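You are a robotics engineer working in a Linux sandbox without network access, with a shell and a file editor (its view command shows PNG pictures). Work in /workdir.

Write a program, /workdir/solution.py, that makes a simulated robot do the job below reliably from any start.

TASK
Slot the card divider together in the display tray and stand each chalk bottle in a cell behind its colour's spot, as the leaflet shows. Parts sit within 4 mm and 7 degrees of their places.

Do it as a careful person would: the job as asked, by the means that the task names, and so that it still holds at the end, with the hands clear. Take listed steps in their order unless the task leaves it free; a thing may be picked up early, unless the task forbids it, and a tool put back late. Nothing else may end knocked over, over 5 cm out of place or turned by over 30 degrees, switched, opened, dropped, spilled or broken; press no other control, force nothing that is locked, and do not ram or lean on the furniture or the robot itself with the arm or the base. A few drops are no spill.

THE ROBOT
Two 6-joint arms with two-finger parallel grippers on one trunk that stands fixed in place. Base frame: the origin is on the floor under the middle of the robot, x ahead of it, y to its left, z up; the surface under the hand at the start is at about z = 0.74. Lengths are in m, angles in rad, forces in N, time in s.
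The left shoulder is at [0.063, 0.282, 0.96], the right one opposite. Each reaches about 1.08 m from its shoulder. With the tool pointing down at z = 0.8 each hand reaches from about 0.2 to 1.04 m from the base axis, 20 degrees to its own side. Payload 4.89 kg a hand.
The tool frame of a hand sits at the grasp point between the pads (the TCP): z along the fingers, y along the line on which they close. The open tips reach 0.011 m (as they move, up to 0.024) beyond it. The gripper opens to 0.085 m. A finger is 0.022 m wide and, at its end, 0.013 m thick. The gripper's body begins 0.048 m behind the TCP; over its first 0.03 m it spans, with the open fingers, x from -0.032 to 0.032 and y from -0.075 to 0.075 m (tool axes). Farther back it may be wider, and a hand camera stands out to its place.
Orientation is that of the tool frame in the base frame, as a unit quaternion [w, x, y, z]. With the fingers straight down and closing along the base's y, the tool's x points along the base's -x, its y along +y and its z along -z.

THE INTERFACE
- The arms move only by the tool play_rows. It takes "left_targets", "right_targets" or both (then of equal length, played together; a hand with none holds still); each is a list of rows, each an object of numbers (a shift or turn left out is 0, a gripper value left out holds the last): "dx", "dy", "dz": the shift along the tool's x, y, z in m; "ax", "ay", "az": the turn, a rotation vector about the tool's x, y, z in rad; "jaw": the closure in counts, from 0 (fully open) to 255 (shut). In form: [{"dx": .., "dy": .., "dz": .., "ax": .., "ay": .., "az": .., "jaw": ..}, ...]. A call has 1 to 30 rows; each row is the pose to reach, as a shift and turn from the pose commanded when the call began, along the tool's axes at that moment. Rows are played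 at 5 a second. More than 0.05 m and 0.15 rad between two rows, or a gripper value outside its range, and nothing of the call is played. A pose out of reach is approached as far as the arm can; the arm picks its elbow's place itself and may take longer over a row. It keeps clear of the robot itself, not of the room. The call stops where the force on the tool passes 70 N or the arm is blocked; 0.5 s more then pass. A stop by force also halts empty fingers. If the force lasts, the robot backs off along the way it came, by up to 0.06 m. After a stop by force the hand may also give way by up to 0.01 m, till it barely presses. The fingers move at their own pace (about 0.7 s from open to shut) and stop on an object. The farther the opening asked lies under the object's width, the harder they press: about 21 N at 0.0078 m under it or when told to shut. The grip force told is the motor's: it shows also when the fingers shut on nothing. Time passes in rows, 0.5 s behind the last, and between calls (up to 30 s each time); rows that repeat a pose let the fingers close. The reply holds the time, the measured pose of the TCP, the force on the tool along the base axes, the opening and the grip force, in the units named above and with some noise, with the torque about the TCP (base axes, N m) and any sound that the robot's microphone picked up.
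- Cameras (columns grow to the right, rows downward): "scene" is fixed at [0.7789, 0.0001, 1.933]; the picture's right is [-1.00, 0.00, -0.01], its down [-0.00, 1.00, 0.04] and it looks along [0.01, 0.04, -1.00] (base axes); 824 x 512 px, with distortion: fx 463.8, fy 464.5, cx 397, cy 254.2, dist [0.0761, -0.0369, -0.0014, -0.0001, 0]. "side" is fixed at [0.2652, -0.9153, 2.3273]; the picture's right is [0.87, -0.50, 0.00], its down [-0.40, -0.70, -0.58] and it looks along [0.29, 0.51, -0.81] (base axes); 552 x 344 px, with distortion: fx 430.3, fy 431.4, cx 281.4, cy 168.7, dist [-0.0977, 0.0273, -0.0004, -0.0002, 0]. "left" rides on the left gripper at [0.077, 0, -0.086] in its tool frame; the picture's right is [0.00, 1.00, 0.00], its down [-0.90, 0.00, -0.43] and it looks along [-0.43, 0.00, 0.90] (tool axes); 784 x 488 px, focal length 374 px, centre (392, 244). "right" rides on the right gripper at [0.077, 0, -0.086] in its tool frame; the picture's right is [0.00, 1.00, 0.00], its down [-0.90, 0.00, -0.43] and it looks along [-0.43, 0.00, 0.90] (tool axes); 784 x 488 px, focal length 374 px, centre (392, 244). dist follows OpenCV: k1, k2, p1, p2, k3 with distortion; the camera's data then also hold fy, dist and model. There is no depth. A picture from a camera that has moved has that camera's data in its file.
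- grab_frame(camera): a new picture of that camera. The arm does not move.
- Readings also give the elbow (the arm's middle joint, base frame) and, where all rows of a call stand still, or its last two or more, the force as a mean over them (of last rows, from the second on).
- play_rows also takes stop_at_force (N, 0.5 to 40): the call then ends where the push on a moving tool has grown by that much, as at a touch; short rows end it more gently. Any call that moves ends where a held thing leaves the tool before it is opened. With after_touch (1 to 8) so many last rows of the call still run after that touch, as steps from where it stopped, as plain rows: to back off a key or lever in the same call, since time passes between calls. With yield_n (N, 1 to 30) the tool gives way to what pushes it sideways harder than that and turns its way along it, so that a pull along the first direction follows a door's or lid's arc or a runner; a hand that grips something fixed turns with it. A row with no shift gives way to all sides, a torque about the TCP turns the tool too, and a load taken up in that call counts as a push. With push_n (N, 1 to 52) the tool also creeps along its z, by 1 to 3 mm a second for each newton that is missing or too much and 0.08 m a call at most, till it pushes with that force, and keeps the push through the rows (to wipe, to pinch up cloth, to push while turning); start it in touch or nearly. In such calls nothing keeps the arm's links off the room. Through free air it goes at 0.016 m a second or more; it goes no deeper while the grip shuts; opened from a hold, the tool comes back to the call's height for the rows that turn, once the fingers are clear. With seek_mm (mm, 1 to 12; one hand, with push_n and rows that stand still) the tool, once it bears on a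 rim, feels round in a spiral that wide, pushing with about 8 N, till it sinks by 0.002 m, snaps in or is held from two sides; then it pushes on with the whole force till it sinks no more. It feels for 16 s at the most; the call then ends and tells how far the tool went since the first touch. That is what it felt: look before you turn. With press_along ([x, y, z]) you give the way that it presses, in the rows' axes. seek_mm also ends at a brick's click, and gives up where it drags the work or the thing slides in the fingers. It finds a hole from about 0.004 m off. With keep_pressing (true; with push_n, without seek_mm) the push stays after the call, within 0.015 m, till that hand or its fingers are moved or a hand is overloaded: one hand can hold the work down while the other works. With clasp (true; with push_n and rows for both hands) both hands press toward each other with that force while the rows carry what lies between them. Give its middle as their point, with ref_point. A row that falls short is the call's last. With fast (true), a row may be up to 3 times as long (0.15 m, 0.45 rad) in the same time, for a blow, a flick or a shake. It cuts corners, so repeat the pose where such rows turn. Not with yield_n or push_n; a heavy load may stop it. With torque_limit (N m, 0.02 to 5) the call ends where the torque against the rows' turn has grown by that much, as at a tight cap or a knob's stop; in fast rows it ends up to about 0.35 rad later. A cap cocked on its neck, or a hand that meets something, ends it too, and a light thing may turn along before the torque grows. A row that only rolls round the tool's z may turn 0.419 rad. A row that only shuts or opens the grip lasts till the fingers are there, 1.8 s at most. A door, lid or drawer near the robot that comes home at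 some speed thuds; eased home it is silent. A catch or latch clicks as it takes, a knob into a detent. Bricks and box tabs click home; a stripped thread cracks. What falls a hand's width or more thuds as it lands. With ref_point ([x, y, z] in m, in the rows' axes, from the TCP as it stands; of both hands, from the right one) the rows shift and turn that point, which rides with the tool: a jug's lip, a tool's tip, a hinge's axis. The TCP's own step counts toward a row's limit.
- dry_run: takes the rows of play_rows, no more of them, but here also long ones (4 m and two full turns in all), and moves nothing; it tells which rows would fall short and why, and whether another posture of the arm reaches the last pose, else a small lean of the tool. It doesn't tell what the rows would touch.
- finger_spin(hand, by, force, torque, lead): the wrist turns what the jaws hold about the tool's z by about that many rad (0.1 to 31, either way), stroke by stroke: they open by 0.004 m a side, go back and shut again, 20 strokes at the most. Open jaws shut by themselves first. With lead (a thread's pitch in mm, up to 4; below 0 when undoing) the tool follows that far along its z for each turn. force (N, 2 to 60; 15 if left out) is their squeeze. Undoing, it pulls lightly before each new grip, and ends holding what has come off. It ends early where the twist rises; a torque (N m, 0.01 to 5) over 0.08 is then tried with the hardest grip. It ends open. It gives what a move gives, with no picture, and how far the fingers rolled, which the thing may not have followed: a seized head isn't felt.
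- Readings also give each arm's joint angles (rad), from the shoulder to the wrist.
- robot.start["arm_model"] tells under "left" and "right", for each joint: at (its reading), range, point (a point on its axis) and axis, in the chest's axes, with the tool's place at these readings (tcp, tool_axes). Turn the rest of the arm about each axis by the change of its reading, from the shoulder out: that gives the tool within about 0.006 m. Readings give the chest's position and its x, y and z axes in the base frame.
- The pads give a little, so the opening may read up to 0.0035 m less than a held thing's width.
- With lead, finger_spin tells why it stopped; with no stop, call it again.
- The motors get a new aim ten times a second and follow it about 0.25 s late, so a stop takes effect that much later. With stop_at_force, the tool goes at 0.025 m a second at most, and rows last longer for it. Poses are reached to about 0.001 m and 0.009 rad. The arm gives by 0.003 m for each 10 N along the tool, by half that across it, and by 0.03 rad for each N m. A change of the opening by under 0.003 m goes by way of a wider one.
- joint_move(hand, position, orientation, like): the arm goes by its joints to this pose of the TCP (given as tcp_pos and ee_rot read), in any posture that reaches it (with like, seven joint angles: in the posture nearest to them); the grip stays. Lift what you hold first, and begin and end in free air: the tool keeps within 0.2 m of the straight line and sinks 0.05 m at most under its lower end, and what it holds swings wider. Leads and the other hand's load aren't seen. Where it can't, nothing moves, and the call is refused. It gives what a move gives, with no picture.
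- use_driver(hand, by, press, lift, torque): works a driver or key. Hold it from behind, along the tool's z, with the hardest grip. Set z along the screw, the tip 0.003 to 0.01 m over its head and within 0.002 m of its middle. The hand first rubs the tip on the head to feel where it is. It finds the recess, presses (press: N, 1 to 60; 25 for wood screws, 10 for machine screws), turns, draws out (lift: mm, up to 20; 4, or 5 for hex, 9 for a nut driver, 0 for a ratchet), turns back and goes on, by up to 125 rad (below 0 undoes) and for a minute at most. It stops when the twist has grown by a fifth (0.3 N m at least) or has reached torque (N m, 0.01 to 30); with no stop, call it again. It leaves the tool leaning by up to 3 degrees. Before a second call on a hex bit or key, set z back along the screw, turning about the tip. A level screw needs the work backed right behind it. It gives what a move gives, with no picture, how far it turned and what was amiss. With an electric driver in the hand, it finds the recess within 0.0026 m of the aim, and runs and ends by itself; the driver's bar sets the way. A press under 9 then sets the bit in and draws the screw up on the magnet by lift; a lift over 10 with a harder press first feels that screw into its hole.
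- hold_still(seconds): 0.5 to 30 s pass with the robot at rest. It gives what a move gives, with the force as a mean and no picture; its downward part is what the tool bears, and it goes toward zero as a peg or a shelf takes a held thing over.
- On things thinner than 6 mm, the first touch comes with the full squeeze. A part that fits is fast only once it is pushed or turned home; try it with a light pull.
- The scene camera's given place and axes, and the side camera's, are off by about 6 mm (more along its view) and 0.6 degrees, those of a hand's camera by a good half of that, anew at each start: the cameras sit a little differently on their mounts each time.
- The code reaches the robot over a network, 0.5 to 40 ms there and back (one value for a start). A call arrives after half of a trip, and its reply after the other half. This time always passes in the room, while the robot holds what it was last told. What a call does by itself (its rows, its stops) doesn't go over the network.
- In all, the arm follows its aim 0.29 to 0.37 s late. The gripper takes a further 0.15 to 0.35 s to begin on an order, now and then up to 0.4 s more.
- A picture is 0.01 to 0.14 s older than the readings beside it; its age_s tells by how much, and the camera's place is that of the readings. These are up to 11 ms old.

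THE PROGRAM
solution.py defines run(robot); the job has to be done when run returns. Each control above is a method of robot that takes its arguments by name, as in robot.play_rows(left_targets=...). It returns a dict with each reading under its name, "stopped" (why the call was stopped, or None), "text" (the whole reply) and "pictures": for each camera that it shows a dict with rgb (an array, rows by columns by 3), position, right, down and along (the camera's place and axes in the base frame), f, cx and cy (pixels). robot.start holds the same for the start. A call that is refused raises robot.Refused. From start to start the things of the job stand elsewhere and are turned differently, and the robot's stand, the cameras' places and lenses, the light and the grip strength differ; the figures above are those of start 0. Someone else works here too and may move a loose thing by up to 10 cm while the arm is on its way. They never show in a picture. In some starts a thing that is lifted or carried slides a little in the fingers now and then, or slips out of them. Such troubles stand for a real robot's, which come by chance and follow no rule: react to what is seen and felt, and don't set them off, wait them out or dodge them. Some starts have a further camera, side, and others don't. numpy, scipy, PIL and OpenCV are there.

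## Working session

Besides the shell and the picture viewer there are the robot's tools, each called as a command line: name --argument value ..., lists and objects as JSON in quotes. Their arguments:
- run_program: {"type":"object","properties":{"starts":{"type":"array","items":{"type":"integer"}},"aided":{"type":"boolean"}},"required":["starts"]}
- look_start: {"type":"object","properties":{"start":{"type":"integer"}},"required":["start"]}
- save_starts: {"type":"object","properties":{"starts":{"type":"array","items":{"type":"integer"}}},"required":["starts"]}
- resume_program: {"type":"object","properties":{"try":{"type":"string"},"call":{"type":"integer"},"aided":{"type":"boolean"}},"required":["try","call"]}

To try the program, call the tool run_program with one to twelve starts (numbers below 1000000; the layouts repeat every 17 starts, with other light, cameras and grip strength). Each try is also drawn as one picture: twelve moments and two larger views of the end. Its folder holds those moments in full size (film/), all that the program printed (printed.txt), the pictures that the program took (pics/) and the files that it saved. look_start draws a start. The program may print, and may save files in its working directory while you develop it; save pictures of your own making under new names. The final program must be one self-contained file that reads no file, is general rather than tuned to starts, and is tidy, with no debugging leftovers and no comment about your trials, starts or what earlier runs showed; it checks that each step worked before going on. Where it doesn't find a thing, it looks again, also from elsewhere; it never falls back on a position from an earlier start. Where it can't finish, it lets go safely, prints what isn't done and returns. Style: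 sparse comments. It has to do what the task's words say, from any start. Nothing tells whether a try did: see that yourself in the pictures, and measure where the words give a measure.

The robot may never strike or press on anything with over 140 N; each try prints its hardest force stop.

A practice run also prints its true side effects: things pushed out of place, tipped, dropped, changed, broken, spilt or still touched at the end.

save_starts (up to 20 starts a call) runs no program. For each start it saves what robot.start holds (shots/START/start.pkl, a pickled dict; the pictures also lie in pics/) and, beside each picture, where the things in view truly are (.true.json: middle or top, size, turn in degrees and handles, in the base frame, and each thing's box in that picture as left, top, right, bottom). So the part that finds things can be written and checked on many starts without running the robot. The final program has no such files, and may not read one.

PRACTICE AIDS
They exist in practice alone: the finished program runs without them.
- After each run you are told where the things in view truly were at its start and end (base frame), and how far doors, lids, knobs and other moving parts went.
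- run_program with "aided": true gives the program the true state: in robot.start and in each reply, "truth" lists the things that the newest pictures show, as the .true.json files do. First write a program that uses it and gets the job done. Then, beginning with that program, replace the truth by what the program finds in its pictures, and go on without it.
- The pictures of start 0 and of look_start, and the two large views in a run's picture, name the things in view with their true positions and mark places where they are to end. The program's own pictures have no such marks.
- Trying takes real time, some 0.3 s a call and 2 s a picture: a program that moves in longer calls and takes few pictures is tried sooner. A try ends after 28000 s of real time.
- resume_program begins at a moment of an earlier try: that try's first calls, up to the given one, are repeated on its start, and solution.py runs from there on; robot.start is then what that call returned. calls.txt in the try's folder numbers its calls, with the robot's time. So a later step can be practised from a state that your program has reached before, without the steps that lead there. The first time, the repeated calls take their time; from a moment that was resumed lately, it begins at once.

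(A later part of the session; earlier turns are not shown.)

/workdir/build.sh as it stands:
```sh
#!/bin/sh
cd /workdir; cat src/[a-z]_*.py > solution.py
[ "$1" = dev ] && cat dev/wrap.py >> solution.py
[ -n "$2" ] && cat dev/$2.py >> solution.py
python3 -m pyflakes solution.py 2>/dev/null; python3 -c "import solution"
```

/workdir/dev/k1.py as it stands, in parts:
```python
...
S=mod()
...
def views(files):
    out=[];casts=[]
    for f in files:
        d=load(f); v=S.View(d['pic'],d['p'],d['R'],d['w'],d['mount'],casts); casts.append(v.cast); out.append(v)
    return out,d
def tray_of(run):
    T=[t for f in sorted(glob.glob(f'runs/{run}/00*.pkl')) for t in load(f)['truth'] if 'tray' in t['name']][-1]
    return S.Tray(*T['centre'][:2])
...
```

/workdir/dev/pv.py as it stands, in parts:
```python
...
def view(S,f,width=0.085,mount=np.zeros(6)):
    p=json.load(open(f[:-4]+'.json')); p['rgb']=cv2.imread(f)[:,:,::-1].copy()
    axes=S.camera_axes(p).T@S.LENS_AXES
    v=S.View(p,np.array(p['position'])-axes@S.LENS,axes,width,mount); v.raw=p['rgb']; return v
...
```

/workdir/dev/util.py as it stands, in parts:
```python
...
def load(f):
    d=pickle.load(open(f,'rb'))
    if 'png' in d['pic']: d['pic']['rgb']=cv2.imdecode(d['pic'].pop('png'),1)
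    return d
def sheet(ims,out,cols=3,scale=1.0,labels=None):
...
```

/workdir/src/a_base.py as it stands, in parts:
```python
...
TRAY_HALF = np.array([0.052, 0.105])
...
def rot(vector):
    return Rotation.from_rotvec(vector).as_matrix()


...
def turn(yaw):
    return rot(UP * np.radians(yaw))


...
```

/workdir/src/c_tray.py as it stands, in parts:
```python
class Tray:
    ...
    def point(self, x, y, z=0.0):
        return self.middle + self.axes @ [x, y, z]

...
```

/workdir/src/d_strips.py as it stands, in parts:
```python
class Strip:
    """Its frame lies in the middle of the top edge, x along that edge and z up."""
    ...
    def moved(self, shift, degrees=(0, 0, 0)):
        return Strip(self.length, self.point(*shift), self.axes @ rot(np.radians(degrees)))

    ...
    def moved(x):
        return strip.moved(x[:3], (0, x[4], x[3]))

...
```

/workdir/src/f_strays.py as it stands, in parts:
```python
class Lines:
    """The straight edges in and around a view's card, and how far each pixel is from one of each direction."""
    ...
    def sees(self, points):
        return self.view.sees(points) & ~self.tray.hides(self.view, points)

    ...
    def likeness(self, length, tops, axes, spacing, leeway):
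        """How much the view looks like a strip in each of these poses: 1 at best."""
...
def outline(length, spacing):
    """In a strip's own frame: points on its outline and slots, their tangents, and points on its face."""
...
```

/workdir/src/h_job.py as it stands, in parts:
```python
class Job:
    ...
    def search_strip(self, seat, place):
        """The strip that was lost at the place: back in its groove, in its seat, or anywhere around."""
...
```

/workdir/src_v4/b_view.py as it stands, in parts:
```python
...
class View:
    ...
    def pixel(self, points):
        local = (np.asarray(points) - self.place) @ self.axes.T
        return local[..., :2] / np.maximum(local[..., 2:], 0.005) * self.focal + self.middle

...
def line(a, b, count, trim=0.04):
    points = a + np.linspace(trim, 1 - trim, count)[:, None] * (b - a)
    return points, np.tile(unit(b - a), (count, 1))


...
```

run_program --starts '[10,0,3,6]' --aided true

```text
start 10: the program ran to its end; ended at 866 s after 321 calls; force stops 0; side effects: none; picture: runs/055_start10/film.png
truly, at the start (base frame, m): long divider strip middle [0.89, 0.293, 0.783], turned -91.0 degrees; short divider strip middle [0.725, 0.295, 0.783], turned -91.0 degrees; short divider strip middle [0.78, 0.295, 0.783], turned -91.0 degrees; short divider strip middle [0.835, 0.294, 0.783], turned -91.0 degrees; red chalk bottle middle [0.891, -0.355, 0.795], turned 132.0 degrees; red chalk bottle middle [0.724, -0.396, 0.795], turned -17.0 degrees; yellow chalk bottle middle [0.697, -0.172, 0.795], turned -94.0 degrees; yellow chalk bottle middle [0.936, -0.266, 0.795], turned -61.0 degrees; blue chalk bottle middle [0.811, -0.144, 0.795], turned 59.0 degrees; blue chalk bottle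 middle [0.79, -0.295, 0.795], turned 126.0 degrees; green chalk bottle middle [0.924, -0.168, 0.795], turned -22.0 degrees; green chalk bottle middle [0.678, -0.274, 0.795], turned -59.0 degrees; display tray middle [0.79, 0.05, 0.775], turned -90.0 degrees
truly, at the end (base frame, m): long divider strip middle [0.89, 0.293, 0.783], turned -91.0 degrees; short divider strip middle [0.742, 0.202, 0.755], turned 180.0 degrees; short divider strip middle [0.777, 0.303, 0.783], turned -91.0 degrees; short divider strip middle [0.835, 0.294, 0.783], turned -91.0 degrees; red chalk bottle middle [0.891, -0.355, 0.795], turned 132.0 degrees; red chalk bottle middle [0.724, -0.396, 0.795], turned -17.0 degrees; yellow chalk bottle middle [0.697, -0.172, 0.795], turned -94.0 degrees; yellow chalk bottle middle [0.936, -0.266, 0.795], turned -61.0 degrees; blue chalk bottle middle [0.811, -0.144, 0.795], turned 59.0 degrees; blue chalk bottle middle [0.79, -0.295, 0.795], turned 126.0 degrees; green chalk bottle middle [0.924, -0.168, 0.795], turned -22.0 degrees; green chalk bottle middle [0.678, -0.274, 0.795], turned -59.0 degrees; grooved block middle [0.808, 0.294, 0.752], turned -91.0 degrees
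DROPPED [-0.12  0.  ] [([0.635, 0.276, 0.741], -69.0, 90)]
DROPPED [-0.12  0.02] [([0.636, 0.301, 0.741], 110.0, 90)]
DROPPED [-0.06 -0.08] [([0.746, 0.224, 0.764], -9.0, 49)]
| search plan lift over back | search plan lift over back | search plan! push search plan lift over back
Not finished: practice ends here. Still to place: 4 of the 4 strips and 8 of the 8 bottles.

start 0: the program ran to its end; ended at 1295 s after 476 calls; force stops 0; side effects: none; picture: runs/055_start0/film.png
truly, at the start (base frame, m): long divider strip middle [0.95, 0.401, 0.783], turned -74.0 degrees; short divider strip middle [0.791, 0.357, 0.783], turned -74.0 degrees; short divider strip middle [0.844, 0.372, 0.783], turned -74.0 degrees; short divider strip middle [0.897, 0.387, 0.783], turned -74.0 degrees; red chalk bottle middle [0.751, -0.365, 0.795], turned 135.0 degrees; red chalk bottle middle [0.617, -0.384, 0.795], turned -5.0 degrees; yellow chalk bottle middle [0.646, -0.158, 0.795], turned -86.0 degrees; yellow chalk bottle middle [0.963, -0.206, 0.795], turned -125.0 degrees; blue chalk bottle middle [0.875, -0.09, 0.795], turned 41.0 degrees; blue chalk bottle middle [0.819, -0.276, 0.795], turned 127.0 degrees; green chalk bottle middle [0.751, -0.159, 0.795], turned -50.0 degrees; green chalk bottle middle [0.66, -0.237, 0.795], turned -16.0 degrees; display tray middle [0.74, 0.05, 0.775], turned -90.0 degrees; grooved block middle [0.871, 0.379, 0.752], turned -74.0 degrees
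truly, at the end (base frame, m): long divider strip middle [0.95, 0.401, 0.783], turned -74.0 degrees; short divider strip middle [0.758, 0.267, 0.757], turned 84.0 degrees; short divider strip middle [0.844, 0.372, 0.783], turned -74.0 degrees; short divider strip middle [0.897, 0.387, 0.783], turned -74.0 degrees; red chalk bottle middle [0.751, -0.365, 0.795], turned 135.0 degrees; red chalk bottle middle [0.617, -0.384, 0.795], turned -5.0 degrees; yellow chalk bottle middle [0.646, -0.158, 0.795], turned -86.0 degrees; yellow chalk bottle middle [0.963, -0.206, 0.795], turned -125.0 degrees; blue chalk bottle middle [0.875, -0.09, 0.795], turned 41.0 degrees; blue chalk bottle middle [0.819, -0.276, 0.795], turned 127.0 degrees; green chalk bottle middle [0.751, -0.159, 0.795], turned -50.0 degrees; green chalk bottle middle [0.66, -0.237, 0.795], turned -16.0 degrees; grooved block middle [0.871, 0.379, 0.752], turned -74.0 degrees
DROPPED [-0.12  0.  ] [([0.751, 0.341, 0.758], -74.0, 62)]
DROPPED [-0.12  0.  ] [([0.701, 0.34, 0.741], -72.0, 90)]
DROPPED [-0.12  0.01] [([0.742, 0.345, 0.755], 106.0, 67)]
| search plan! push search plan! push search plan lift over back | search plan lift over back | search plan! push search plan! push search plan! push search plan lift over back
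Not finished: practice ends here. Still to place: 4 of the 4 strips and 8 of the 8 bottles.

start 3: the program ran to its end; ended at 1244 s after 451 calls; force stops 0; side effects: none; picture: runs/055_start3/film.png
truly, at the start (base frame, m): long divider strip middle [0.902, 0.225, 0.783], turned -98.0 degrees; short divider strip middle [0.738, 0.248, 0.783], turned -98.0 degrees; short divider strip middle [0.793, 0.24, 0.783], turned -98.0 degrees; short divider strip middle [0.847, 0.233, 0.783], turned -98.0 degrees; red chalk bottle middle [0.83, -0.497, 0.795], turned 123.0 degrees; red chalk bottle middle [0.725, -0.486, 0.795], turned 19.0 degrees; yellow chalk bottle middle [0.729, -0.329, 0.795], turned -81.0 degrees; yellow chalk bottle middle [0.962, -0.422, 0.795], turned -146.0 degrees; blue chalk bottle middle [0.912, -0.257, 0.795], turned -177.0 degrees; blue chalk bottle middle [0.799, -0.369, 0.795], turned 95.0 degrees; green chalk bottle middle [0.892, -0.335, 0.795], turned -159.0 degrees; green chalk bottle middle [0.73, -0.401, 0.795], turned -25.0 degrees; display tray middle [0.79, -0.1, 0.775], turned -90.0 degrees; grooved block middle [0.82, 0.236, 0.752], turned -98.0 degrees
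truly, at the end (base frame, m): long divider strip middle [0.902, 0.225, 0.783], turned -98.0 degrees; short divider strip middle [0.72, 0.101, 0.775], turned 75.0 degrees; short divider strip middle [0.792, 0.239, 0.783], turned -98.0 degrees; short divider strip middle [0.847, 0.233, 0.783], turned -98.0 degrees; red chalk bottle middle [0.83, -0.497, 0.795], turned 123.0 degrees; red chalk bottle middle [0.725, -0.486, 0.795], turned 19.0 degrees; yellow chalk bottle middle [0.729, -0.329, 0.795], turned -81.0 degrees; yellow chalk bottle middle [0.962, -0.422, 0.795], turned -146.0 degrees; blue chalk bottle middle [0.912, -0.257, 0.795], turned -177.0 degrees; blue chalk bottle middle [0.799, -0.369, 0.795], turned 95.0 degrees; green chalk bottle middle [0.892, -0.335, 0.795], turned -159.0 degrees; green chalk bottle middle [0.73, -0.401, 0.795], turned -25.0 degrees; grooved block middle [0.82, 0.236, 0.752], turned -98.0 degrees
DROPPED [-0.12  0.  ] [([0.694, 0.251, 0.757], -98.0, 63)]
DROPPED [-0.05  0.08] [([0.799, 0.331, 0.754], -8.0, 69)]
DROPPED [-0.1  -0.08] [([0.721, 0.172, 0.757], 172.0, 63)]
| search plan! push search plan lift over back | search plan! push search plan! push search plan! push search plan! push search plan lift over back | search plan lift over back
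Not finished: practice ends here. Still to place: 4 of the 4 strips and 8 of the 8 bottles.

start 6: the program ran to its end; ended at 108 s after 42 calls; force stops 0; side effects: none; picture: runs/055_start6/film.png
truly, at the start (base frame, m): long divider strip middle [0.917, 0.31, 0.783], turned -107.0 degrees; short divider strip middle [0.76, 0.359, 0.783], turned -107.0 degrees; short divider strip middle [0.812, 0.343, 0.783], turned -107.0 degrees; short divider strip middle [0.865, 0.326, 0.783], turned -107.0 degrees; red chalk bottle middle [0.8, -0.398, 0.795], turned 134.0 degrees; red chalk bottle middle [0.68, -0.439, 0.795], turned 35.0 degrees; yellow chalk bottle middle [0.646, -0.224, 0.795], turned -104.0 degrees; yellow chalk bottle middle [0.846, -0.319, 0.795], turned -121.0 degrees; blue chalk bottle middle [0.747, -0.201, 0.795], turned 65.0 degrees; blue chalk bottle middle [0.736, -0.289, 0.795], turned 98.0 degrees; green chalk bottle middle [0.862, -0.211, 0.795], turned 169.0 degrees; green chalk bottle middle [0.652, -0.359, 0.795], turned -21.0 degrees; grooved block middle [0.838, 0.335, 0.752], turned -107.0 degrees; display tray middle [0.74, 0.0, 0.775], turned -90.0 degrees
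truly, at the end (base frame, m): long divider strip middle [0.917, 0.31, 0.783], turned -107.0 degrees; short divider strip middle [0.758, 0.36, 0.783], turned -107.0 degrees; short divider strip middle [0.812, 0.343, 0.783], turned -107.0 degrees; short divider strip middle [0.865, 0.326, 0.783], turned -107.0 degrees; red chalk bottle middle [0.8, -0.398, 0.795], turned 134.0 degrees; red chalk bottle middle [0.68, -0.439, 0.795], turned 35.0 degrees; yellow chalk bottle middle [0.646, -0.224, 0.795], turned -104.0 degrees; yellow chalk bottle middle [0.846, -0.319, 0.795], turned -121.0 degrees; blue chalk bottle middle [0.747, -0.201, 0.795], turned 65.0 degrees; blue chalk bottle middle [0.736, -0.289, 0.795], turned 98.0 degrees; green chalk bottle middle [0.862, -0.211, 0.795], turned 169.0 degrees; green chalk bottle middle [0.652, -0.359, 0.795], turned -21.0 degrees; grooved block middle [0.838, 0.335, 0.752], turned -107.0 degrees
LOST 99.3 call 39  [0.7599 0.3608 0.915 ]

Not finished: something slipped out of the fingers. Still to place: 4 of the 4 strips and 8 of the 8 bottles.
```

```bash
cd /workdir; ./build.sh dev drop5
```

```text
(no output)
```

run_program --starts '[7,8,13,4]' --aided true

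```text
start 7: the program ran to its end; ended at 346 s after 133 calls; force stops 0; side effects: none; picture: runs/056_start7/film.png
truly, at the start (base frame, m): long divider strip middle [0.9, 0.141, 0.783], turned -108.0 degrees; short divider strip middle [0.743, 0.191, 0.783], turned -108.0 degrees; short divider strip middle [0.795, 0.174, 0.783], turned -108.0 degrees; short divider strip middle [0.848, 0.157, 0.783], turned -108.0 degrees; red chalk bottle middle [0.844, -0.527, 0.795], turned 142.0 degrees; red chalk bottle middle [0.662, -0.485, 0.795], turned 9.0 degrees; yellow chalk bottle middle [0.643, -0.335, 0.795], turned -95.0 degrees; yellow chalk bottle middle [0.843, -0.4, 0.795], turned -55.0 degrees; blue chalk bottle middle [0.735, -0.319, 0.795], turned 34.0 degrees; blue chalk bottle middle [0.741, -0.4, 0.795], turned 82.0 degrees; green chalk bottle middle [0.909, -0.286, 0.795], turned 41.0 degrees; green chalk bottle middle [0.66, -0.41, 0.795], turned -43.0 degrees; grooved block middle [0.822, 0.166, 0.752], turned -108.0 degrees; display tray middle [0.74, -0.1, 0.775], turned -90.0 degrees
truly, at the end (base frame, m): long divider strip middle [0.739, -0.101, 0.785], turned -90.0 degrees; short divider strip middle [0.74, -0.047, 0.785], turned 0.0 degrees; short divider strip middle [0.796, 0.174, 0.783], turned -108.0 degrees; short divider strip middle [0.848, 0.157, 0.783], turned -108.0 degrees; red chalk bottle middle [0.844, -0.527, 0.795], turned 142.0 degrees; red chalk bottle middle [0.662, -0.485, 0.795], turned 9.0 degrees; yellow chalk bottle middle [0.643, -0.335, 0.795], turned -95.0 degrees; yellow chalk bottle middle [0.843, -0.4, 0.795], turned -55.0 degrees; blue chalk bottle middle [0.735, -0.319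, 0.795], turned 34.0 degrees; blue chalk bottle middle [0.741, -0.4, 0.795], turned 82.0 degrees; green chalk bottle middle [0.909, -0.286, 0.795], turned 41.0 degrees; green chalk bottle middle [0.66, -0.41, 0.795], turned -43.0 degrees
DROPPED [([0.756, -0.1, 0.785], -90.0, 0)]
LOST 278.1 call 105 set_short_strip/carry_strip [0.7428 0.1898 0.9113]
search search
Not finished: practice ends here. Still to place: 2 of the 4 strips and 8 of the 8 bottles.

start 8: the program ran to its end; ended at 1053 s after 388 calls; force stops 0; side effects: none; picture: runs/056_start8/film.png
truly, at the start (base frame, m): long divider strip middle [0.919, 0.151, 0.783], turned -79.0 degrees; short divider strip middle [0.757, 0.12, 0.783], turned -79.0 degrees; short divider strip middle [0.811, 0.13, 0.783], turned -79.0 degrees; short divider strip middle [0.865, 0.141, 0.783], turned -79.0 degrees; red chalk bottle middle [0.886, -0.536, 0.795], turned 128.0 degrees; red chalk bottle middle [0.756, -0.512, 0.795], turned 19.0 degrees; yellow chalk bottle middle [0.717, -0.308, 0.795], turned -107.0 degrees; yellow chalk bottle middle [1.064, -0.362, 0.795], turned -81.0 degrees; blue chalk bottle middle [0.812, -0.33, 0.795], turned -79.0 degrees; blue chalk bottle middle [0.889, -0.444, 0.795], turned 69.0 degrees; green chalk bottle middle [0.971, -0.318, 0.795], turned -163.0 degrees; green chalk bottle middle [0.775, -0.41, 0.795], turned -69.0 degrees; grooved block middle [0.838, 0.135, 0.752], turned -79.0 degrees; display tray middle [0.84, -0.1, 0.775], turned -90.0 degrees
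truly, at the end (base frame, m): long divider strip middle [0.792, -0.099, 0.785], turned -90.0 degrees; short divider strip middle [0.757, 0.12, 0.783], turned -79.0 degrees; short divider strip middle [0.811, 0.13, 0.783], turned -79.0 degrees; short divider strip middle [0.865, 0.141, 0.783], turned -79.0 degrees; red chalk bottle middle [0.886, -0.536, 0.795], turned 128.0 degrees; red chalk bottle middle [0.756, -0.512, 0.795], turned 19.0 degrees; yellow chalk bottle middle [0.717, -0.308, 0.795], turned -107.0 degrees; yellow chalk bottle middle [1.064, -0.362, 0.795], turned -81.0 degrees; blue chalk bottle middle [0.812, -0.33, 0.795], turned -79.0 degrees; blue chalk bottle middle [0.889, -0.444, 0.795], turned 69.0 degrees; green chalk bottle middle [0.971, -0.318, 0.795], turned -163.0 degrees; green chalk bottle middle [0.775, -0.41, 0.795], turned -69.0 degrees
DROPPED [([0.854, -0.099, 0.751], -90.0, 90)]
search prop search prop search prop search prop search prop search prop search prop search prop search prop search prop search prop search prop search prop
Not finished: a strip could not be brought to its place. Still to place: 4 of the 4 strips and 8 of the 8 bottles.

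start 13: the program ran to its end; ended at 404 s after 158 calls; force stops 0; side effects: none; picture: runs/056_start13/film.png
truly, at the start (base frame, m): long divider strip middle [0.853, 0.284, 0.783], turned -91.0 degrees; short divider strip middle [0.688, 0.287, 0.783], turned -91.0 degrees; short divider strip middle [0.743, 0.286, 0.783], turned -91.0 degrees; short divider strip middle [0.798, 0.285, 0.783], turned -91.0 degrees; red chalk bottle middle [0.829, -0.468, 0.795], turned 155.0 degrees; red chalk bottle middle [0.65, -0.475, 0.795], turned 14.0 degrees; yellow chalk bottle middle [0.641, -0.237, 0.795], turned -82.0 degrees; yellow chalk bottle middle [0.893, -0.29, 0.795], turned -135.0 degrees; blue chalk bottle middle [0.733, -0.265, 0.795], turned 54.0 degrees; blue chalk bottle middle [0.757, -0.385, 0.795], turned 82.0 degrees; green chalk bottle middle [0.881, -0.193, 0.795], turned 12.0 degrees; green chalk bottle middle [0.638, -0.313, 0.795], turned -101.0 degrees; grooved block middle [0.771, 0.286, 0.752], turned -91.0 degrees; display tray middle [0.74, -0.05, 0.775], turned -90.0 degrees
truly, at the end (base frame, m): long divider strip middle [0.741, -0.051, 0.785], turned -90.0 degrees; short divider strip middle [0.741, 0.003, 0.785], turned 0.0 degrees; short divider strip middle [0.743, 0.286, 0.783], turned -91.0 degrees; short divider strip middle [0.798, 0.285, 0.783], turned -91.0 degrees; red chalk bottle middle [0.829, -0.468, 0.795], turned 155.0 degrees; red chalk bottle middle [0.65, -0.475, 0.795], turned 14.0 degrees; yellow chalk bottle middle [0.641, -0.237, 0.795], turned -82.0 degrees; yellow chalk bottle middle [0.893, -0.29, 0.795], turned -135.0 degrees; blue chalk bottle middle [0.733, -0.265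, 0.795], turned 54.0 degrees; blue chalk bottle middle [0.757, -0.385, 0.795], turned 82.0 degrees; green chalk bottle middle [0.881, -0.193, 0.795], turned 12.0 degrees; green chalk bottle middle [0.638, -0.313, 0.795], turned -101.0 degrees; grooved block middle [0.771, 0.286, 0.752], turned -91.0 degrees
DROPPED [([0.715, -0.051, 0.775], -90.0, 48)]
search prop search prop search
Not finished: practice ends here. Still to place: 2 of the 4 strips and 8 of the 8 bottles.

start 4: the program ran to its end; ended at 425 s after 176 calls; force stops 0; side effects: none; picture: runs/056_start4/film.png
truly, at the start (base frame, m): long divider strip middle [0.869, 0.178, 0.783], turned -104.0 degrees; short divider strip middle [0.709, 0.219, 0.783], turned -104.0 degrees; short divider strip middle [0.762, 0.205, 0.783], turned -104.0 degrees; short divider strip middle [0.816, 0.192, 0.783], turned -104.0 degrees; red chalk bottle middle [0.827, -0.587, 0.795], turned 133.0 degrees; red chalk bottle middle [0.719, -0.582, 0.795], turned 10.0 degrees; yellow chalk bottle middle [0.658, -0.359, 0.795], turned -52.0 degrees; yellow chalk bottle middle [0.868, -0.497, 0.795], turned -105.0 degrees; blue chalk bottle middle [0.735, -0.385, 0.795], turned 75.0 degrees; blue chalk bottle middle [0.777, -0.475, 0.795], turned 90.0 degrees; green chalk bottle middle [0.923, -0.314, 0.795], turned 93.0 degrees; green chalk bottle middle [0.638, -0.446, 0.795], turned -147.0 degrees; grooved block middle [0.789, 0.198, 0.752], turned -104.0 degrees; display tray middle [0.74, -0.15, 0.775], turned -90.0 degrees
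truly, at the end (base frame, m): long divider strip middle [0.74, -0.149, 0.785], turned -90.0 degrees; short divider strip middle [0.739, -0.096, 0.785], turned 0.0 degrees; short divider strip middle [0.763, 0.205, 0.783], turned -104.0 degrees; short divider strip middle [0.816, 0.192, 0.783], turned -104.0 degrees; red chalk bottle middle [0.827, -0.587, 0.795], turned 133.0 degrees; red chalk bottle middle [0.719, -0.582, 0.795], turned 10.0 degrees; yellow chalk bottle middle [0.658, -0.359, 0.795], turned -52.0 degrees; yellow chalk bottle middle [0.868, -0.497, 0.795], turned -105.0 degrees; blue chalk bottle middle [0.735, -0.385, 0.795], turned 75.0 degrees; blue chalk bottle middle [0.777, -0.475, 0.795], turned 90.0 degrees; green chalk bottle middle [0.923, -0.314, 0.795], turned 93.0 degrees; green chalk bottle middle [0.638, -0.446, 0.795], turned -147.0 degrees; grooved block middle [0.789, 0.198, 0.752], turned -104.0 degrees; display tray middle [0.739, -0.15, 0.775], turned -90.0 degrees
DROPPED [([0.756, -0.149, 0.751], -90.0, 90)]
search prop search prop search
Not finished: practice ends here. Still to place: 2 of the 4 strips and 8 of the 8 bottles.
```

```bash
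cd /workdir; grep -v "^>> search" runs/056_start8/log.txt | sed -e "s/, ('short'.*//" | cut -c1-230 | head -70
```

```text
call 38 set_long_strip/carry_strip/take_strip/pinch grip True 0.0028
grip 100.6 long divider strip 0.0028 29.1 [-79.  20.  -0.] [ 7.3 -0.1 32.9]
call 41 feel set_long_strip/carry_strip aim [ 0.84   -0.0951  0.8134] thing ([0.84, -0.1, 0.884], -90.0, 0, [0.848, 0.92]) tcp [ 0.8403 -0.095   0.9175]
MOVED 111.2 set_long_strip/carry_strip/feel_down long divider strip [0.821, -0.099, 0.849] [0.854, -0.099, 0.751] -90.0 -90.0 90 R [0.6204, -0.45, 1.0403] L [0.8255, -0.095, 0.8822]
DROPPED call 46 [([0.854, -0.099, 0.751], -90.0, 90)]
<< search_strip call 62 Strip(207 mid [ 0.855  -0.0999  0.7513] yaw 90 pitch 0 tilt 90) [('long ', [0.854, -0.099, 0.751], -90.0, 90)
>> prop_up call 64 (<<run_path>.Hand object at 0x7f296aedf250>, Strip(207 mid [ 0.855  -0.0999  0.7513] yaw 90 pitch 0 tilt 90))
STOP 165.6 set_long_strip/carry_strip/take_stray/prop_up stopped in row 6 (right hand): the force on the to L [0.6198, 0.4501, 1.0403] R [0.8528, -0.1031, 0.7787]
MOVED 169.2 set_long_strip/carry_strip/take_stray/prop_up long divider strip [0.854, -0.099, 0.751] [0.832, -0.099, 0.751] -90.0 -90.0 90 R [0.8209, -0.103, 0.7781] L [0.6198, 0.4501, 1.0403]
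STOP 173.6 set_long_strip/carry_strip/take_stray/prop_up stopped in row 5 (right hand): the force on the to L [0.6198, 0.4501, 1.0403] R [0.8529, -0.1032, 0.7787]
MOVED 177.3 set_long_strip/carry_strip/take_stray/prop_up long divider strip [0.832, -0.099, 0.751] [0.822, -0.099, 0.751] -90.0 -90.0 90 R [0.8209, -0.1034, 0.7781] L [0.6198, 0.4501, 1.0403]
STOP 181.8 set_long_strip/carry_strip/take_stray/prop_up stopped in row 5 (right hand): the force on the to L [0.6198, 0.45, 1.0403] R [0.8525, -0.1034, 0.7788]
<< prop_up call 78 None [('long ', [0.822, -0.1, 0.751], -90.0, 90)
<< search_strip call 97 Strip(207 mid [ 0.823  -0.0999  0.7513] yaw 90 pitch 0 tilt 90) [('long ', [0.822, -0.1, 0.751], -90.0, 90)
>> prop_up call 99 (<<run_path>.Hand object at 0x7f296aedf250>, Strip(207 mid [ 0.823  -0.0999  0.7513] yaw 90 pitch 0 tilt 90))
STOP 252.0 set_long_strip/carry_strip/take_stray/prop_up stopped in row 29 (right hand): the force on the t L [0.6211, 0.4503, 1.0405] R [0.87, -0.0993, 0.775]
STOP 253.8 set_long_strip/carry_strip/take_stray/prop_up stopped in row 6 (right hand): the force on the to L [0.6211, 0.4503, 1.0405] R [0.8651, -0.099, 0.776]
MOVED 258.4 set_long_strip/carry_strip/take_stray/prop_up long divider strip [0.822, -0.099, 0.751] [0.811, -0.099, 0.778] -90.0 -90.0 40 R [0.8432, -0.0996, 0.8223] L [0.6211, 0.4503, 1.0406]
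MOVED 262.3 set_long_strip/carry_strip/take_stray/prop_up long divider strip [0.811, -0.099, 0.778] [0.796, -0.099, 0.785] -90.0 -90.0 12 R [0.8153, -0.0993, 0.8202] L [0.6211, 0.4503, 1.0405]
MOVED 266.2 set_long_strip/carry_strip/take_stray/prop_up long divider strip [0.796, -0.099, 0.785] [0.791, -0.099, 0.785] -90.0 -90.0 8 R [0.7989, -0.0998, 0.8202] L [0.6211, 0.4503, 1.0405]
<< prop_up call 108 None [('long ', [0.792, -0.099, 0.785], -90.0, 8)
<< search_strip call 126 Strip(207 mid [ 0.7955 -0.0999  0.7838] yaw -90 pitch 0 tilt 17) [('long ', [0.792, -0.099, 0.785], -90.0, 8)
>> prop_up call 128 (<<run_path>.Hand object at 0x7f296aedf250>, Strip(207 mid [ 0.7955 -0.0999  0.7838] yaw -90 pitch 0 tilt 17))
STOP 332.3 set_long_strip/carry_strip/take_stray/prop_up stopped in row 28 (right hand): the force on the t L [0.6191, 0.4497, 1.0405] R [0.8243, -0.1004, 0.7746]
<< prop_up call 133 None [('long ', [0.792, -0.099, 0.785], -90.0, 8)
<< search_strip call 151 Strip(207 mid [ 0.7982 -0.0999  0.7828] yaw -90 pitch 0 tilt 22) [('long ', [0.792, -0.099, 0.785], -90.0, 8)
>> prop_up call 153 (<<run_path>.Hand object at 0x7f296aedf250>, Strip(207 mid [ 0.7982 -0.0999  0.7828] yaw -90 pitch 0 tilt 22))
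STOP 401.9 set_long_strip/carry_strip/take_stray/prop_up stopped in row 29 (right hand): the force on the t L [0.6204, 0.4504, 1.0406] R [0.83, -0.1001, 0.7746]
<< prop_up call 158 None [('long ', [0.792, -0.099, 0.785], -90.0, 8)
<< search_strip call 176 Strip(207 mid [ 0.7982 -0.0999  0.7828] yaw -90 pitch 0 tilt 22) [('long ', [0.792, -0.099, 0.785], -90.0, 8)
>> prop_up call 178 (<<run_path>.Hand object at 0x7f296aedf250>, Strip(207 mid [ 0.7982 -0.0999  0.7828] yaw -90 pitch 0 tilt 22))
STOP 472.1 set_long_strip/carry_strip/take_stray/prop_up stopped in row 28 (right hand): the force on the t L [0.62, 0.4489, 1.04] R [0.8304, -0.0995, 0.7746]
<< prop_up call 183 None [('long ', [0.792, -0.099, 0.785], -90.0, 8)
<< search_strip call 201 Strip(207 mid [ 0.7982 -0.0999  0.7828] yaw -90 pitch 0 tilt 22) [('long ', [0.792, -0.099, 0.785], -90.0, 8)
>> prop_up call 203 (<<run_path>.Hand object at 0x7f296aedf250>, Strip(207 mid [ 0.7982 -0.0999  0.7828] yaw -90 pitch 0 tilt 22))
STOP 543.5 set_long_strip/carry_strip/take_stray/prop_up stopped in row 28 (right hand): the force on the t L [0.6198, 0.4509, 1.0401] R [0.8298, -0.0995, 0.7746]
<< prop_up call 208 None [('long ', [0.792, -0.099, 0.785], -90.0, 8)
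<< search_strip call 226 Strip(207 mid [ 0.7982 -0.0999  0.7828] yaw -90 pitch 0 tilt 22) [('long ', [0.792, -0.099, 0.785], -90.0, 8)
>> prop_up call 228 (<<run_path>.Hand object at 0x7f296aedf250>, Strip(207 mid [ 0.7982 -0.0999  0.7828] yaw -90 pitch 0 tilt 22))
STOP 613.9 set_long_strip/carry_strip/take_stray/prop_up stopped in row 28 (right hand): the force on the t L [0.6189, 0.4502, 1.0396] R [0.8302, -0.0995, 0.7747]
<< prop_up call 233 None [('long ', [0.792, -0.099, 0.785], -90.0, 8)
<< search_strip call 251 Strip(207 mid [ 0.7982 -0.0999  0.7828] yaw -90 pitch 0 tilt 22) [('long ', [0.792, -0.099, 0.785], -90.0, 8)
>> prop_up call 253 (<<run_path>.Hand object at 0x7f296aedf250>, Strip(207 mid [ 0.7982 -0.0999  0.7828] yaw -90 pitch 0 tilt 22))
STOP 684.0 set_long_strip/carry_strip/take_stray/prop_up stopped in row 28 (right hand): the force on the t L [0.6188, 0.4505, 1.0398] R [0.8296, -0.0995, 0.7747]
<< prop_up call 258 None [('long ', [0.792, -0.099, 0.785], -90.0, 8)
<< search_strip call 276 Strip(207 mid [ 0.7982 -0.0999  0.7828] yaw -90 pitch 0 tilt 22) [('long ', [0.792, -0.099, 0.785], -90.0, 8)
>> prop_up call 278 (<<run_path>.Hand object at 0x7f296aedf250>, Strip(207 mid [ 0.7982 -0.0999  0.7828] yaw -90 pitch 0 tilt 22))
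STOP 754.7 set_long_strip/carry_strip/take_stray/prop_up stopped in row 29 (right hand): the force on the t L [0.6192, 0.4504, 1.0401] R [0.8301, -0.1, 0.7747]
<< prop_up call 283 None [('long ', [0.792, -0.099, 0.785], -90.0, 8)
<< search_strip call 301 Strip(207 mid [ 0.7982 -0.0999  0.7828] yaw -90 pitch 0 tilt 22) [('long ', [0.792, -0.099, 0.785], -90.0, 8)
>> prop_up call 303 (<<run_path>.Hand object at 0x7f296aedf250>, Strip(207 mid [ 0.7982 -0.0999  0.7828] yaw -90 pitch 0 tilt 22))
STOP 825.0 set_long_strip/carry_strip/take_stray/prop_up stopped in row 29 (right hand): the force on the t L [0.6206, 0.4506, 1.0407] R [0.8302, -0.0997, 0.7747]
<< prop_up call 308 None [('long ', [0.792, -0.099, 0.785], -90.0, 8)
<< search_strip call 326 Strip(207 mid [ 0.7982 -0.0999  0.7828] yaw -90 pitch 0 tilt 22) [('long ', [0.792, -0.099, 0.785], -90.0, 8)
>> prop_up call 328 (<<run_path>.Hand object at 0x7f296aedf250>, Strip(207 mid [ 0.7982 -0.0999  0.7828] yaw -90 pitch 0 tilt 22))
STOP 895.9 set_long_strip/carry_strip/take_stray/prop_up stopped in row 29 (right hand): the force on the t L [0.6198, 0.4506, 1.0406] R [0.8305, -0.1, 0.7748]
<< prop_up call 333 None [('long ', [0.793, -0.099, 0.785], -90.0, 8)
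<< search_strip call 351 Strip(207 mid [ 0.7982 -0.0999  0.7828] yaw -90 pitch 0 tilt 22) [('long ', [0.793, -0.099, 0.785], -90.0, 8)
>> prop_up call 353 (<<run_path>.Hand object at 0x7f296aedf250>, Strip(207 mid [ 0.7982 -0.0999  0.7828] yaw -90 pitch 0 tilt 22))
STOP 965.9 set_long_strip/carry_strip/take_stray/prop_up stopped in row 30 (right hand): the force on the t L [0.619, 0.4494, 1.0394] R [0.8302, -0.0994, 0.7747]
<< prop_up call 358 None [('long ', [0.792, -0.099, 0.785], -90.0, 8)
<< search_strip call 376 Strip(207 mid [ 0.7982 -0.0999  0.7828] yaw -90 pitch 0 tilt 22) [('long ', [0.792, -0.099, 0.785], -90.0, 8)
>> prop_up call 378 (<<run_path>.Hand object at 0x7f296aedf250>, Strip(207 mid [ 0.7982 -0.0999  0.7828] yaw -90 pitch 0 tilt 22))
STOP 1035.9 set_long_strip/carry_strip/take_stray/prop_up stopped in row 29 (right hand): the force on the t L [0.6194, 0.4499, 1.04] R [0.8298, -0.0993, 0.7746]
<< prop_up call 383 None [('long ', [0.792, -0.099, 0.785], -90.0, 8)
Not finished: a strip could not be brought to its place. Still to place: 4 of the 4 strips and 8 of the 8 bottles.
aim errors [0.5731 0.4265 0.5516] [1.2324 1.0349 1.4371] cpu 55 clock 1053.4 calls 388 pics 106
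```

```bash
cd /workdir; cat dev/util.py dev/pv.py dev/k1.py | head -120; ls runs/056_start8/*.pkl | sed -n 20,45p
```

```text
import pickle, cv2, numpy as np, glob, os
def load(f):
    d=pickle.load(open(f,'rb'))
    if 'png' in d['pic']: d['pic']['rgb']=cv2.imdecode(d['pic'].pop('png'),1)
    return d
def sheet(ims,out,cols=3,scale=1.0,labels=None):
    ims=[cv2.resize(np.ascontiguousarray(i),None,fx=scale,fy=scale,interpolation=cv2.INTER_AREA if scale<1 else cv2.INTER_CUBIC) for i in ims]
    h=max(i.shape[0] for i in ims); w=max(i.shape[1] for i in ims)
    rows=(len(ims)+cols-1)//cols; S=np.zeros((rows*h,cols*w,3),np.uint8)
    for k,i in enumerate(ims):
        if i.ndim==2: i=np.dstack([i]*3)
        i=i[:,:,::-1].copy()
        if labels: cv2.putText(i,str(labels[k]),(5,15),0,0.5,(255,0,255),1)
        S[k//cols*h:k//cols*h+i.shape[0],k%cols*w:k%cols*w+i.shape[1]]=i
    cv2.imwrite(out,S)
if __name__=='__main__':
    import sys
    fs=sys.argv[4:]
    sheet([load(f)['pic']['rgb'] for f in fs],sys.argv[1],int(sys.argv[2]),float(sys.argv[3]),[f.replace('runs/','')[:-4] for f in fs])
import sys, json, glob, os, importlib.util, numpy as np, cv2
sys.path.insert(0,'/workdir/dev')
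from util import sheet
def mod(path='/workdir/solution.py'):
    spec=importlib.util.spec_from_file_location('s'+str(abs(hash(path))),path); m=importlib.util.module_from_spec(spec); spec.loader.exec_module(m); return m
def view(S,f,width=0.085,mount=np.zeros(6)):
    p=json.load(open(f[:-4]+'.json')); p['rgb']=cv2.imread(f)[:,:,::-1].copy()
    axes=S.camera_axes(p).T@S.LENS_AXES
    v=S.View(p,np.array(p['position'])-axes@S.LENS,axes,width,mount); v.raw=p['rgb']; return v
def cast(v):
    b=cv2.GaussianBlur(v.raw.astype(np.float32),(0,0),0.7)
    g=np.log(np.median(b[b[...,1]>40],axis=0))*0
    r=np.median((np.log(b+1e-3)-np.log(v.rgb+1e-6))[b.min(axis=2)>20],axis=0)
    return r-r[1]
import sys,glob; sys.path.insert(0,'/workdir/dev')
from pv import *; from util import load
S=mod()
np.set_printoptions(precision=3,suppress=True,linewidth=200)
def views(files):
    out=[];casts=[]
    for f in files:
        d=load(f); v=S.View(d['pic'],d['p'],d['R'],d['w'],d['mount'],casts); casts.append(v.cast); out.append(v)
    return out,d
def tray_of(run):
    T=[t for f in sorted(glob.glob(f'runs/{run}/00*.pkl')) for t in load(f)['truth'] if 'tray' in t['name']][-1]
    return S.Tray(*T['centre'][:2])
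def poses(tray):
    for side in (1,-1):
        for gap in np.arange(0.0,0.103,0.002):
            tilt=max(np.arctan2(gap,S.TRAY_DEPTH),np.arcsin(min(1,gap/S.STRIP_HEIGHT))*(gap>0.0445))
            axes=S.turn(tray.yaw+90*side)@S.rot([tilt,0,0])
            foot=tray.point(side*(S.TRAY_HALF[0]-gap-0.0015*np.cos(tilt)),0,-S.TRAY_DEPTH+0.0015*np.sin(tilt))
            yield S.Strip(S.LONG,foot+S.STRIP_HEIGHT*axes[:,2],axes)
def occlude(v,tray):
    sees=v.sees
    def f(p,border=3):
        q=p.reshape(-1,3)
        ok=(q[:,2]>S.RIM)|tray.within(v,q,S.RIM,0.0)
        return sees(p,border)&ok.reshape(p.shape[:-1])
    v.sees=f
if __name__=='__main__':
  for run in sys.argv[1:]:
    F=sorted(glob.glob(f'runs/{run}/*search_strip.pkl'))
    V,d=views(F[:7]); tray=tray_of(run)
    t=[t for t in d['truth'] if 'long' in t['name']][0]
    for v in V: occlude(v,tray)
    P=[S.Lines(v) for v in V]
    C=list(poses(tray))
    for name,Q in (('near2',P[:2]),('far5',P[2:]),('all',P)):
      for lee in (3,1.5):
        sc=np.mean([p.likeness(S.LONG,np.array([c.top for c in C]),np.array([c.axes for c in C]),0.004,lee) for p in Q],axis=0)
        o=np.argsort(-sc)[:4]
        print(run,name,lee,'true',t['centre'],t['tilt'],[(round(sc[k],2),round(C[k].middle[0],3),round(np.degrees(np.arccos(C[k].axes[2,2]))*np.sign(C[k].axes[0,2]))) for k in o])
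runs/056_start8/020_left_search_strip.pkl
runs/056_start8/021_left_search_strip.pkl
runs/056_start8/022_left_search_strip.pkl
runs/056_start8/023_left_search_strip.pkl
runs/056_start8/024_left_search_strip.pkl
runs/056_start8/025_left_search_strip.pkl
runs/056_start8/026_left_search_strip.pkl
runs/056_start8/027_left_search_strip.pkl
runs/056_start8/028_left_search_strip.pkl
runs/056_start8/029_left_search_strip.pkl
runs/056_start8/030_left_search_strip.pkl
runs/056_start8/031_left_search_strip.pkl
runs/056_start8/032_left_search_strip.pkl
runs/056_start8/033_left_search_strip.pkl
runs/056_start8/034_left_search_strip.pkl
runs/056_start8/035_left_search_strip.pkl
runs/056_start8/036_left_search_strip.pkl
runs/056_start8/037_left_search_strip.pkl
runs/056_start8/038_left_search_strip.pkl
runs/056_start8/039_left_search_strip.pkl
runs/056_start8/040_left_search_strip.pkl
runs/056_start8/041_left_search_strip.pkl
runs/056_start8/042_left_search_strip.pkl
runs/056_start8/043_left_search_strip.pkl
runs/056_start8/044_left_search_strip.pkl
runs/056_start8/045_left_search_strip.pkl
```

```bash
cd /workdir; ./build.sh; cat > dev/k7.py <<'E'
import sys,glob; sys.path.insert(0,'/workdir/dev')
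from k1 import *
run=sys.argv[1]; lo=int(sys.argv[2])
F=[f for f in sorted(glob.glob(f'runs/{run}/*search_strip.pkl')) if int(f.split('/')[-1][:3])>=lo][:7]
V,d=views(F); tray=tray_of(run)
P=[S.Lines(v,tray) for v in V]
def cand(side,gap):
    on_rim = np.hypot(gap, S.TRAY_DEPTH) < S.STRIP_HEIGHT
    tilt = np.arctan2(gap, S.TRAY_DEPTH) if on_rim else np.arcsin(min(1.0, gap / S.STRIP_HEIGHT))
    axes = S.turn(tray.yaw + 90 * side) @ S.rot([tilt, 0, 0])
    strip = S.Strip(S.LONG, tray.point(side * (S.TRAY_HALF[0] - gap), 0, -S.TRAY_DEPTH), axes)
    return strip.moved((0, S.CARD / 2, S.STRIP_HEIGHT))
for gap in np.arange(0,0.03,0.002):
    c=cand(-1,gap); print(round(gap,3),round(np.degrees(np.arccos(c.axes[2,2]))),np.array([p.likeness(S.LONG,c.top,c.axes,0.004,3) for p in P]))
ims=[]
for f,p in zip(F,P):
    im=load(f)['pic']['rgb'].copy()
    for e in p.ends: cv2.line(im,tuple(np.rint(e[0]).astype(int).tolist()),tuple(np.rint(e[1]).astype(int).tolist()),(255,255,0),1)
    for gap,col in ((0.008,(0,255,0)),(0.022,(255,0,0))):
        c=cand(-1,gap); pts=c.top+S.outline(S.LONG,0.008)[0]@c.axes.T
        for q,s in zip(p.view.pixel(pts),p.sees(pts)):
            if s: cv2.circle(im,tuple(np.rint(q).astype(int).tolist()),1,col,-1)
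    u,v=p.view.pixel(tray.middle).astype(int); u=np.clip(u,200,584); v=np.clip(v,150,338)
    ims.append(im[v-150:v+150,u-200:u+200])
sheet(ims[1:],'dev/o.png',3,1.4)
E
python3 dev/k7.py 056_start8 29; ls runs/056_start8/*.pkl | sed -n 12,20p
```

```text
0.0 0 [0.205 0.407 0.42  0.45  0.367 0.408 0.412]
0.002 2 [0.217 0.341 0.37  0.559 0.332 0.409 0.376]
0.004 4 [0.233 0.303 0.331 0.647 0.391 0.413 0.356]
0.006 6 [0.253 0.352 0.38  0.613 0.487 0.43  0.381]
0.008 8 [0.274 0.429 0.434 0.592 0.53  0.456 0.415]
0.01 10 [0.299 0.466 0.455 0.559 0.508 0.439 0.436]
0.012 13 [0.405 0.546 0.401 0.489 0.483 0.415 0.437]
0.014 15 [0.462 0.937 0.355 0.403 0.599 0.379 0.522]
0.016 17 [0.231 0.408 0.387 0.352 0.682 0.345 0.554]
0.018 18 [0.182 0.531 0.507 0.37  0.63  0.339 0.573]
0.02 20 [0.147 0.453 0.539 0.375 0.42  0.375 0.624]
0.022 22 [0.122 0.324 0.5   0.419 0.269 0.424 0.577]
0.024 24 [0.111 0.252 0.652 0.376 0.265 0.466 0.375]
0.026 26 [0.16  0.207 0.585 0.323 0.256 0.486 0.294]
0.028 27 [0.17  0.222 0.509 0.26  0.249 0.485 0.283]
runs/056_start8/012_left_search_block.pkl
runs/056_start8/013_left_take_strip.pkl
runs/056_start8/014_left_take_strip.pkl
runs/056_start8/015_left_feel_down.pkl
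runs/056_start8/016_left_search_strip.pkl
runs/056_start8/017_left_search_strip.pkl
runs/056_start8/018_left_search_strip.pkl
runs/056_start8/019_left_search_strip.pkl
runs/056_start8/020_left_search_strip.pkl
```

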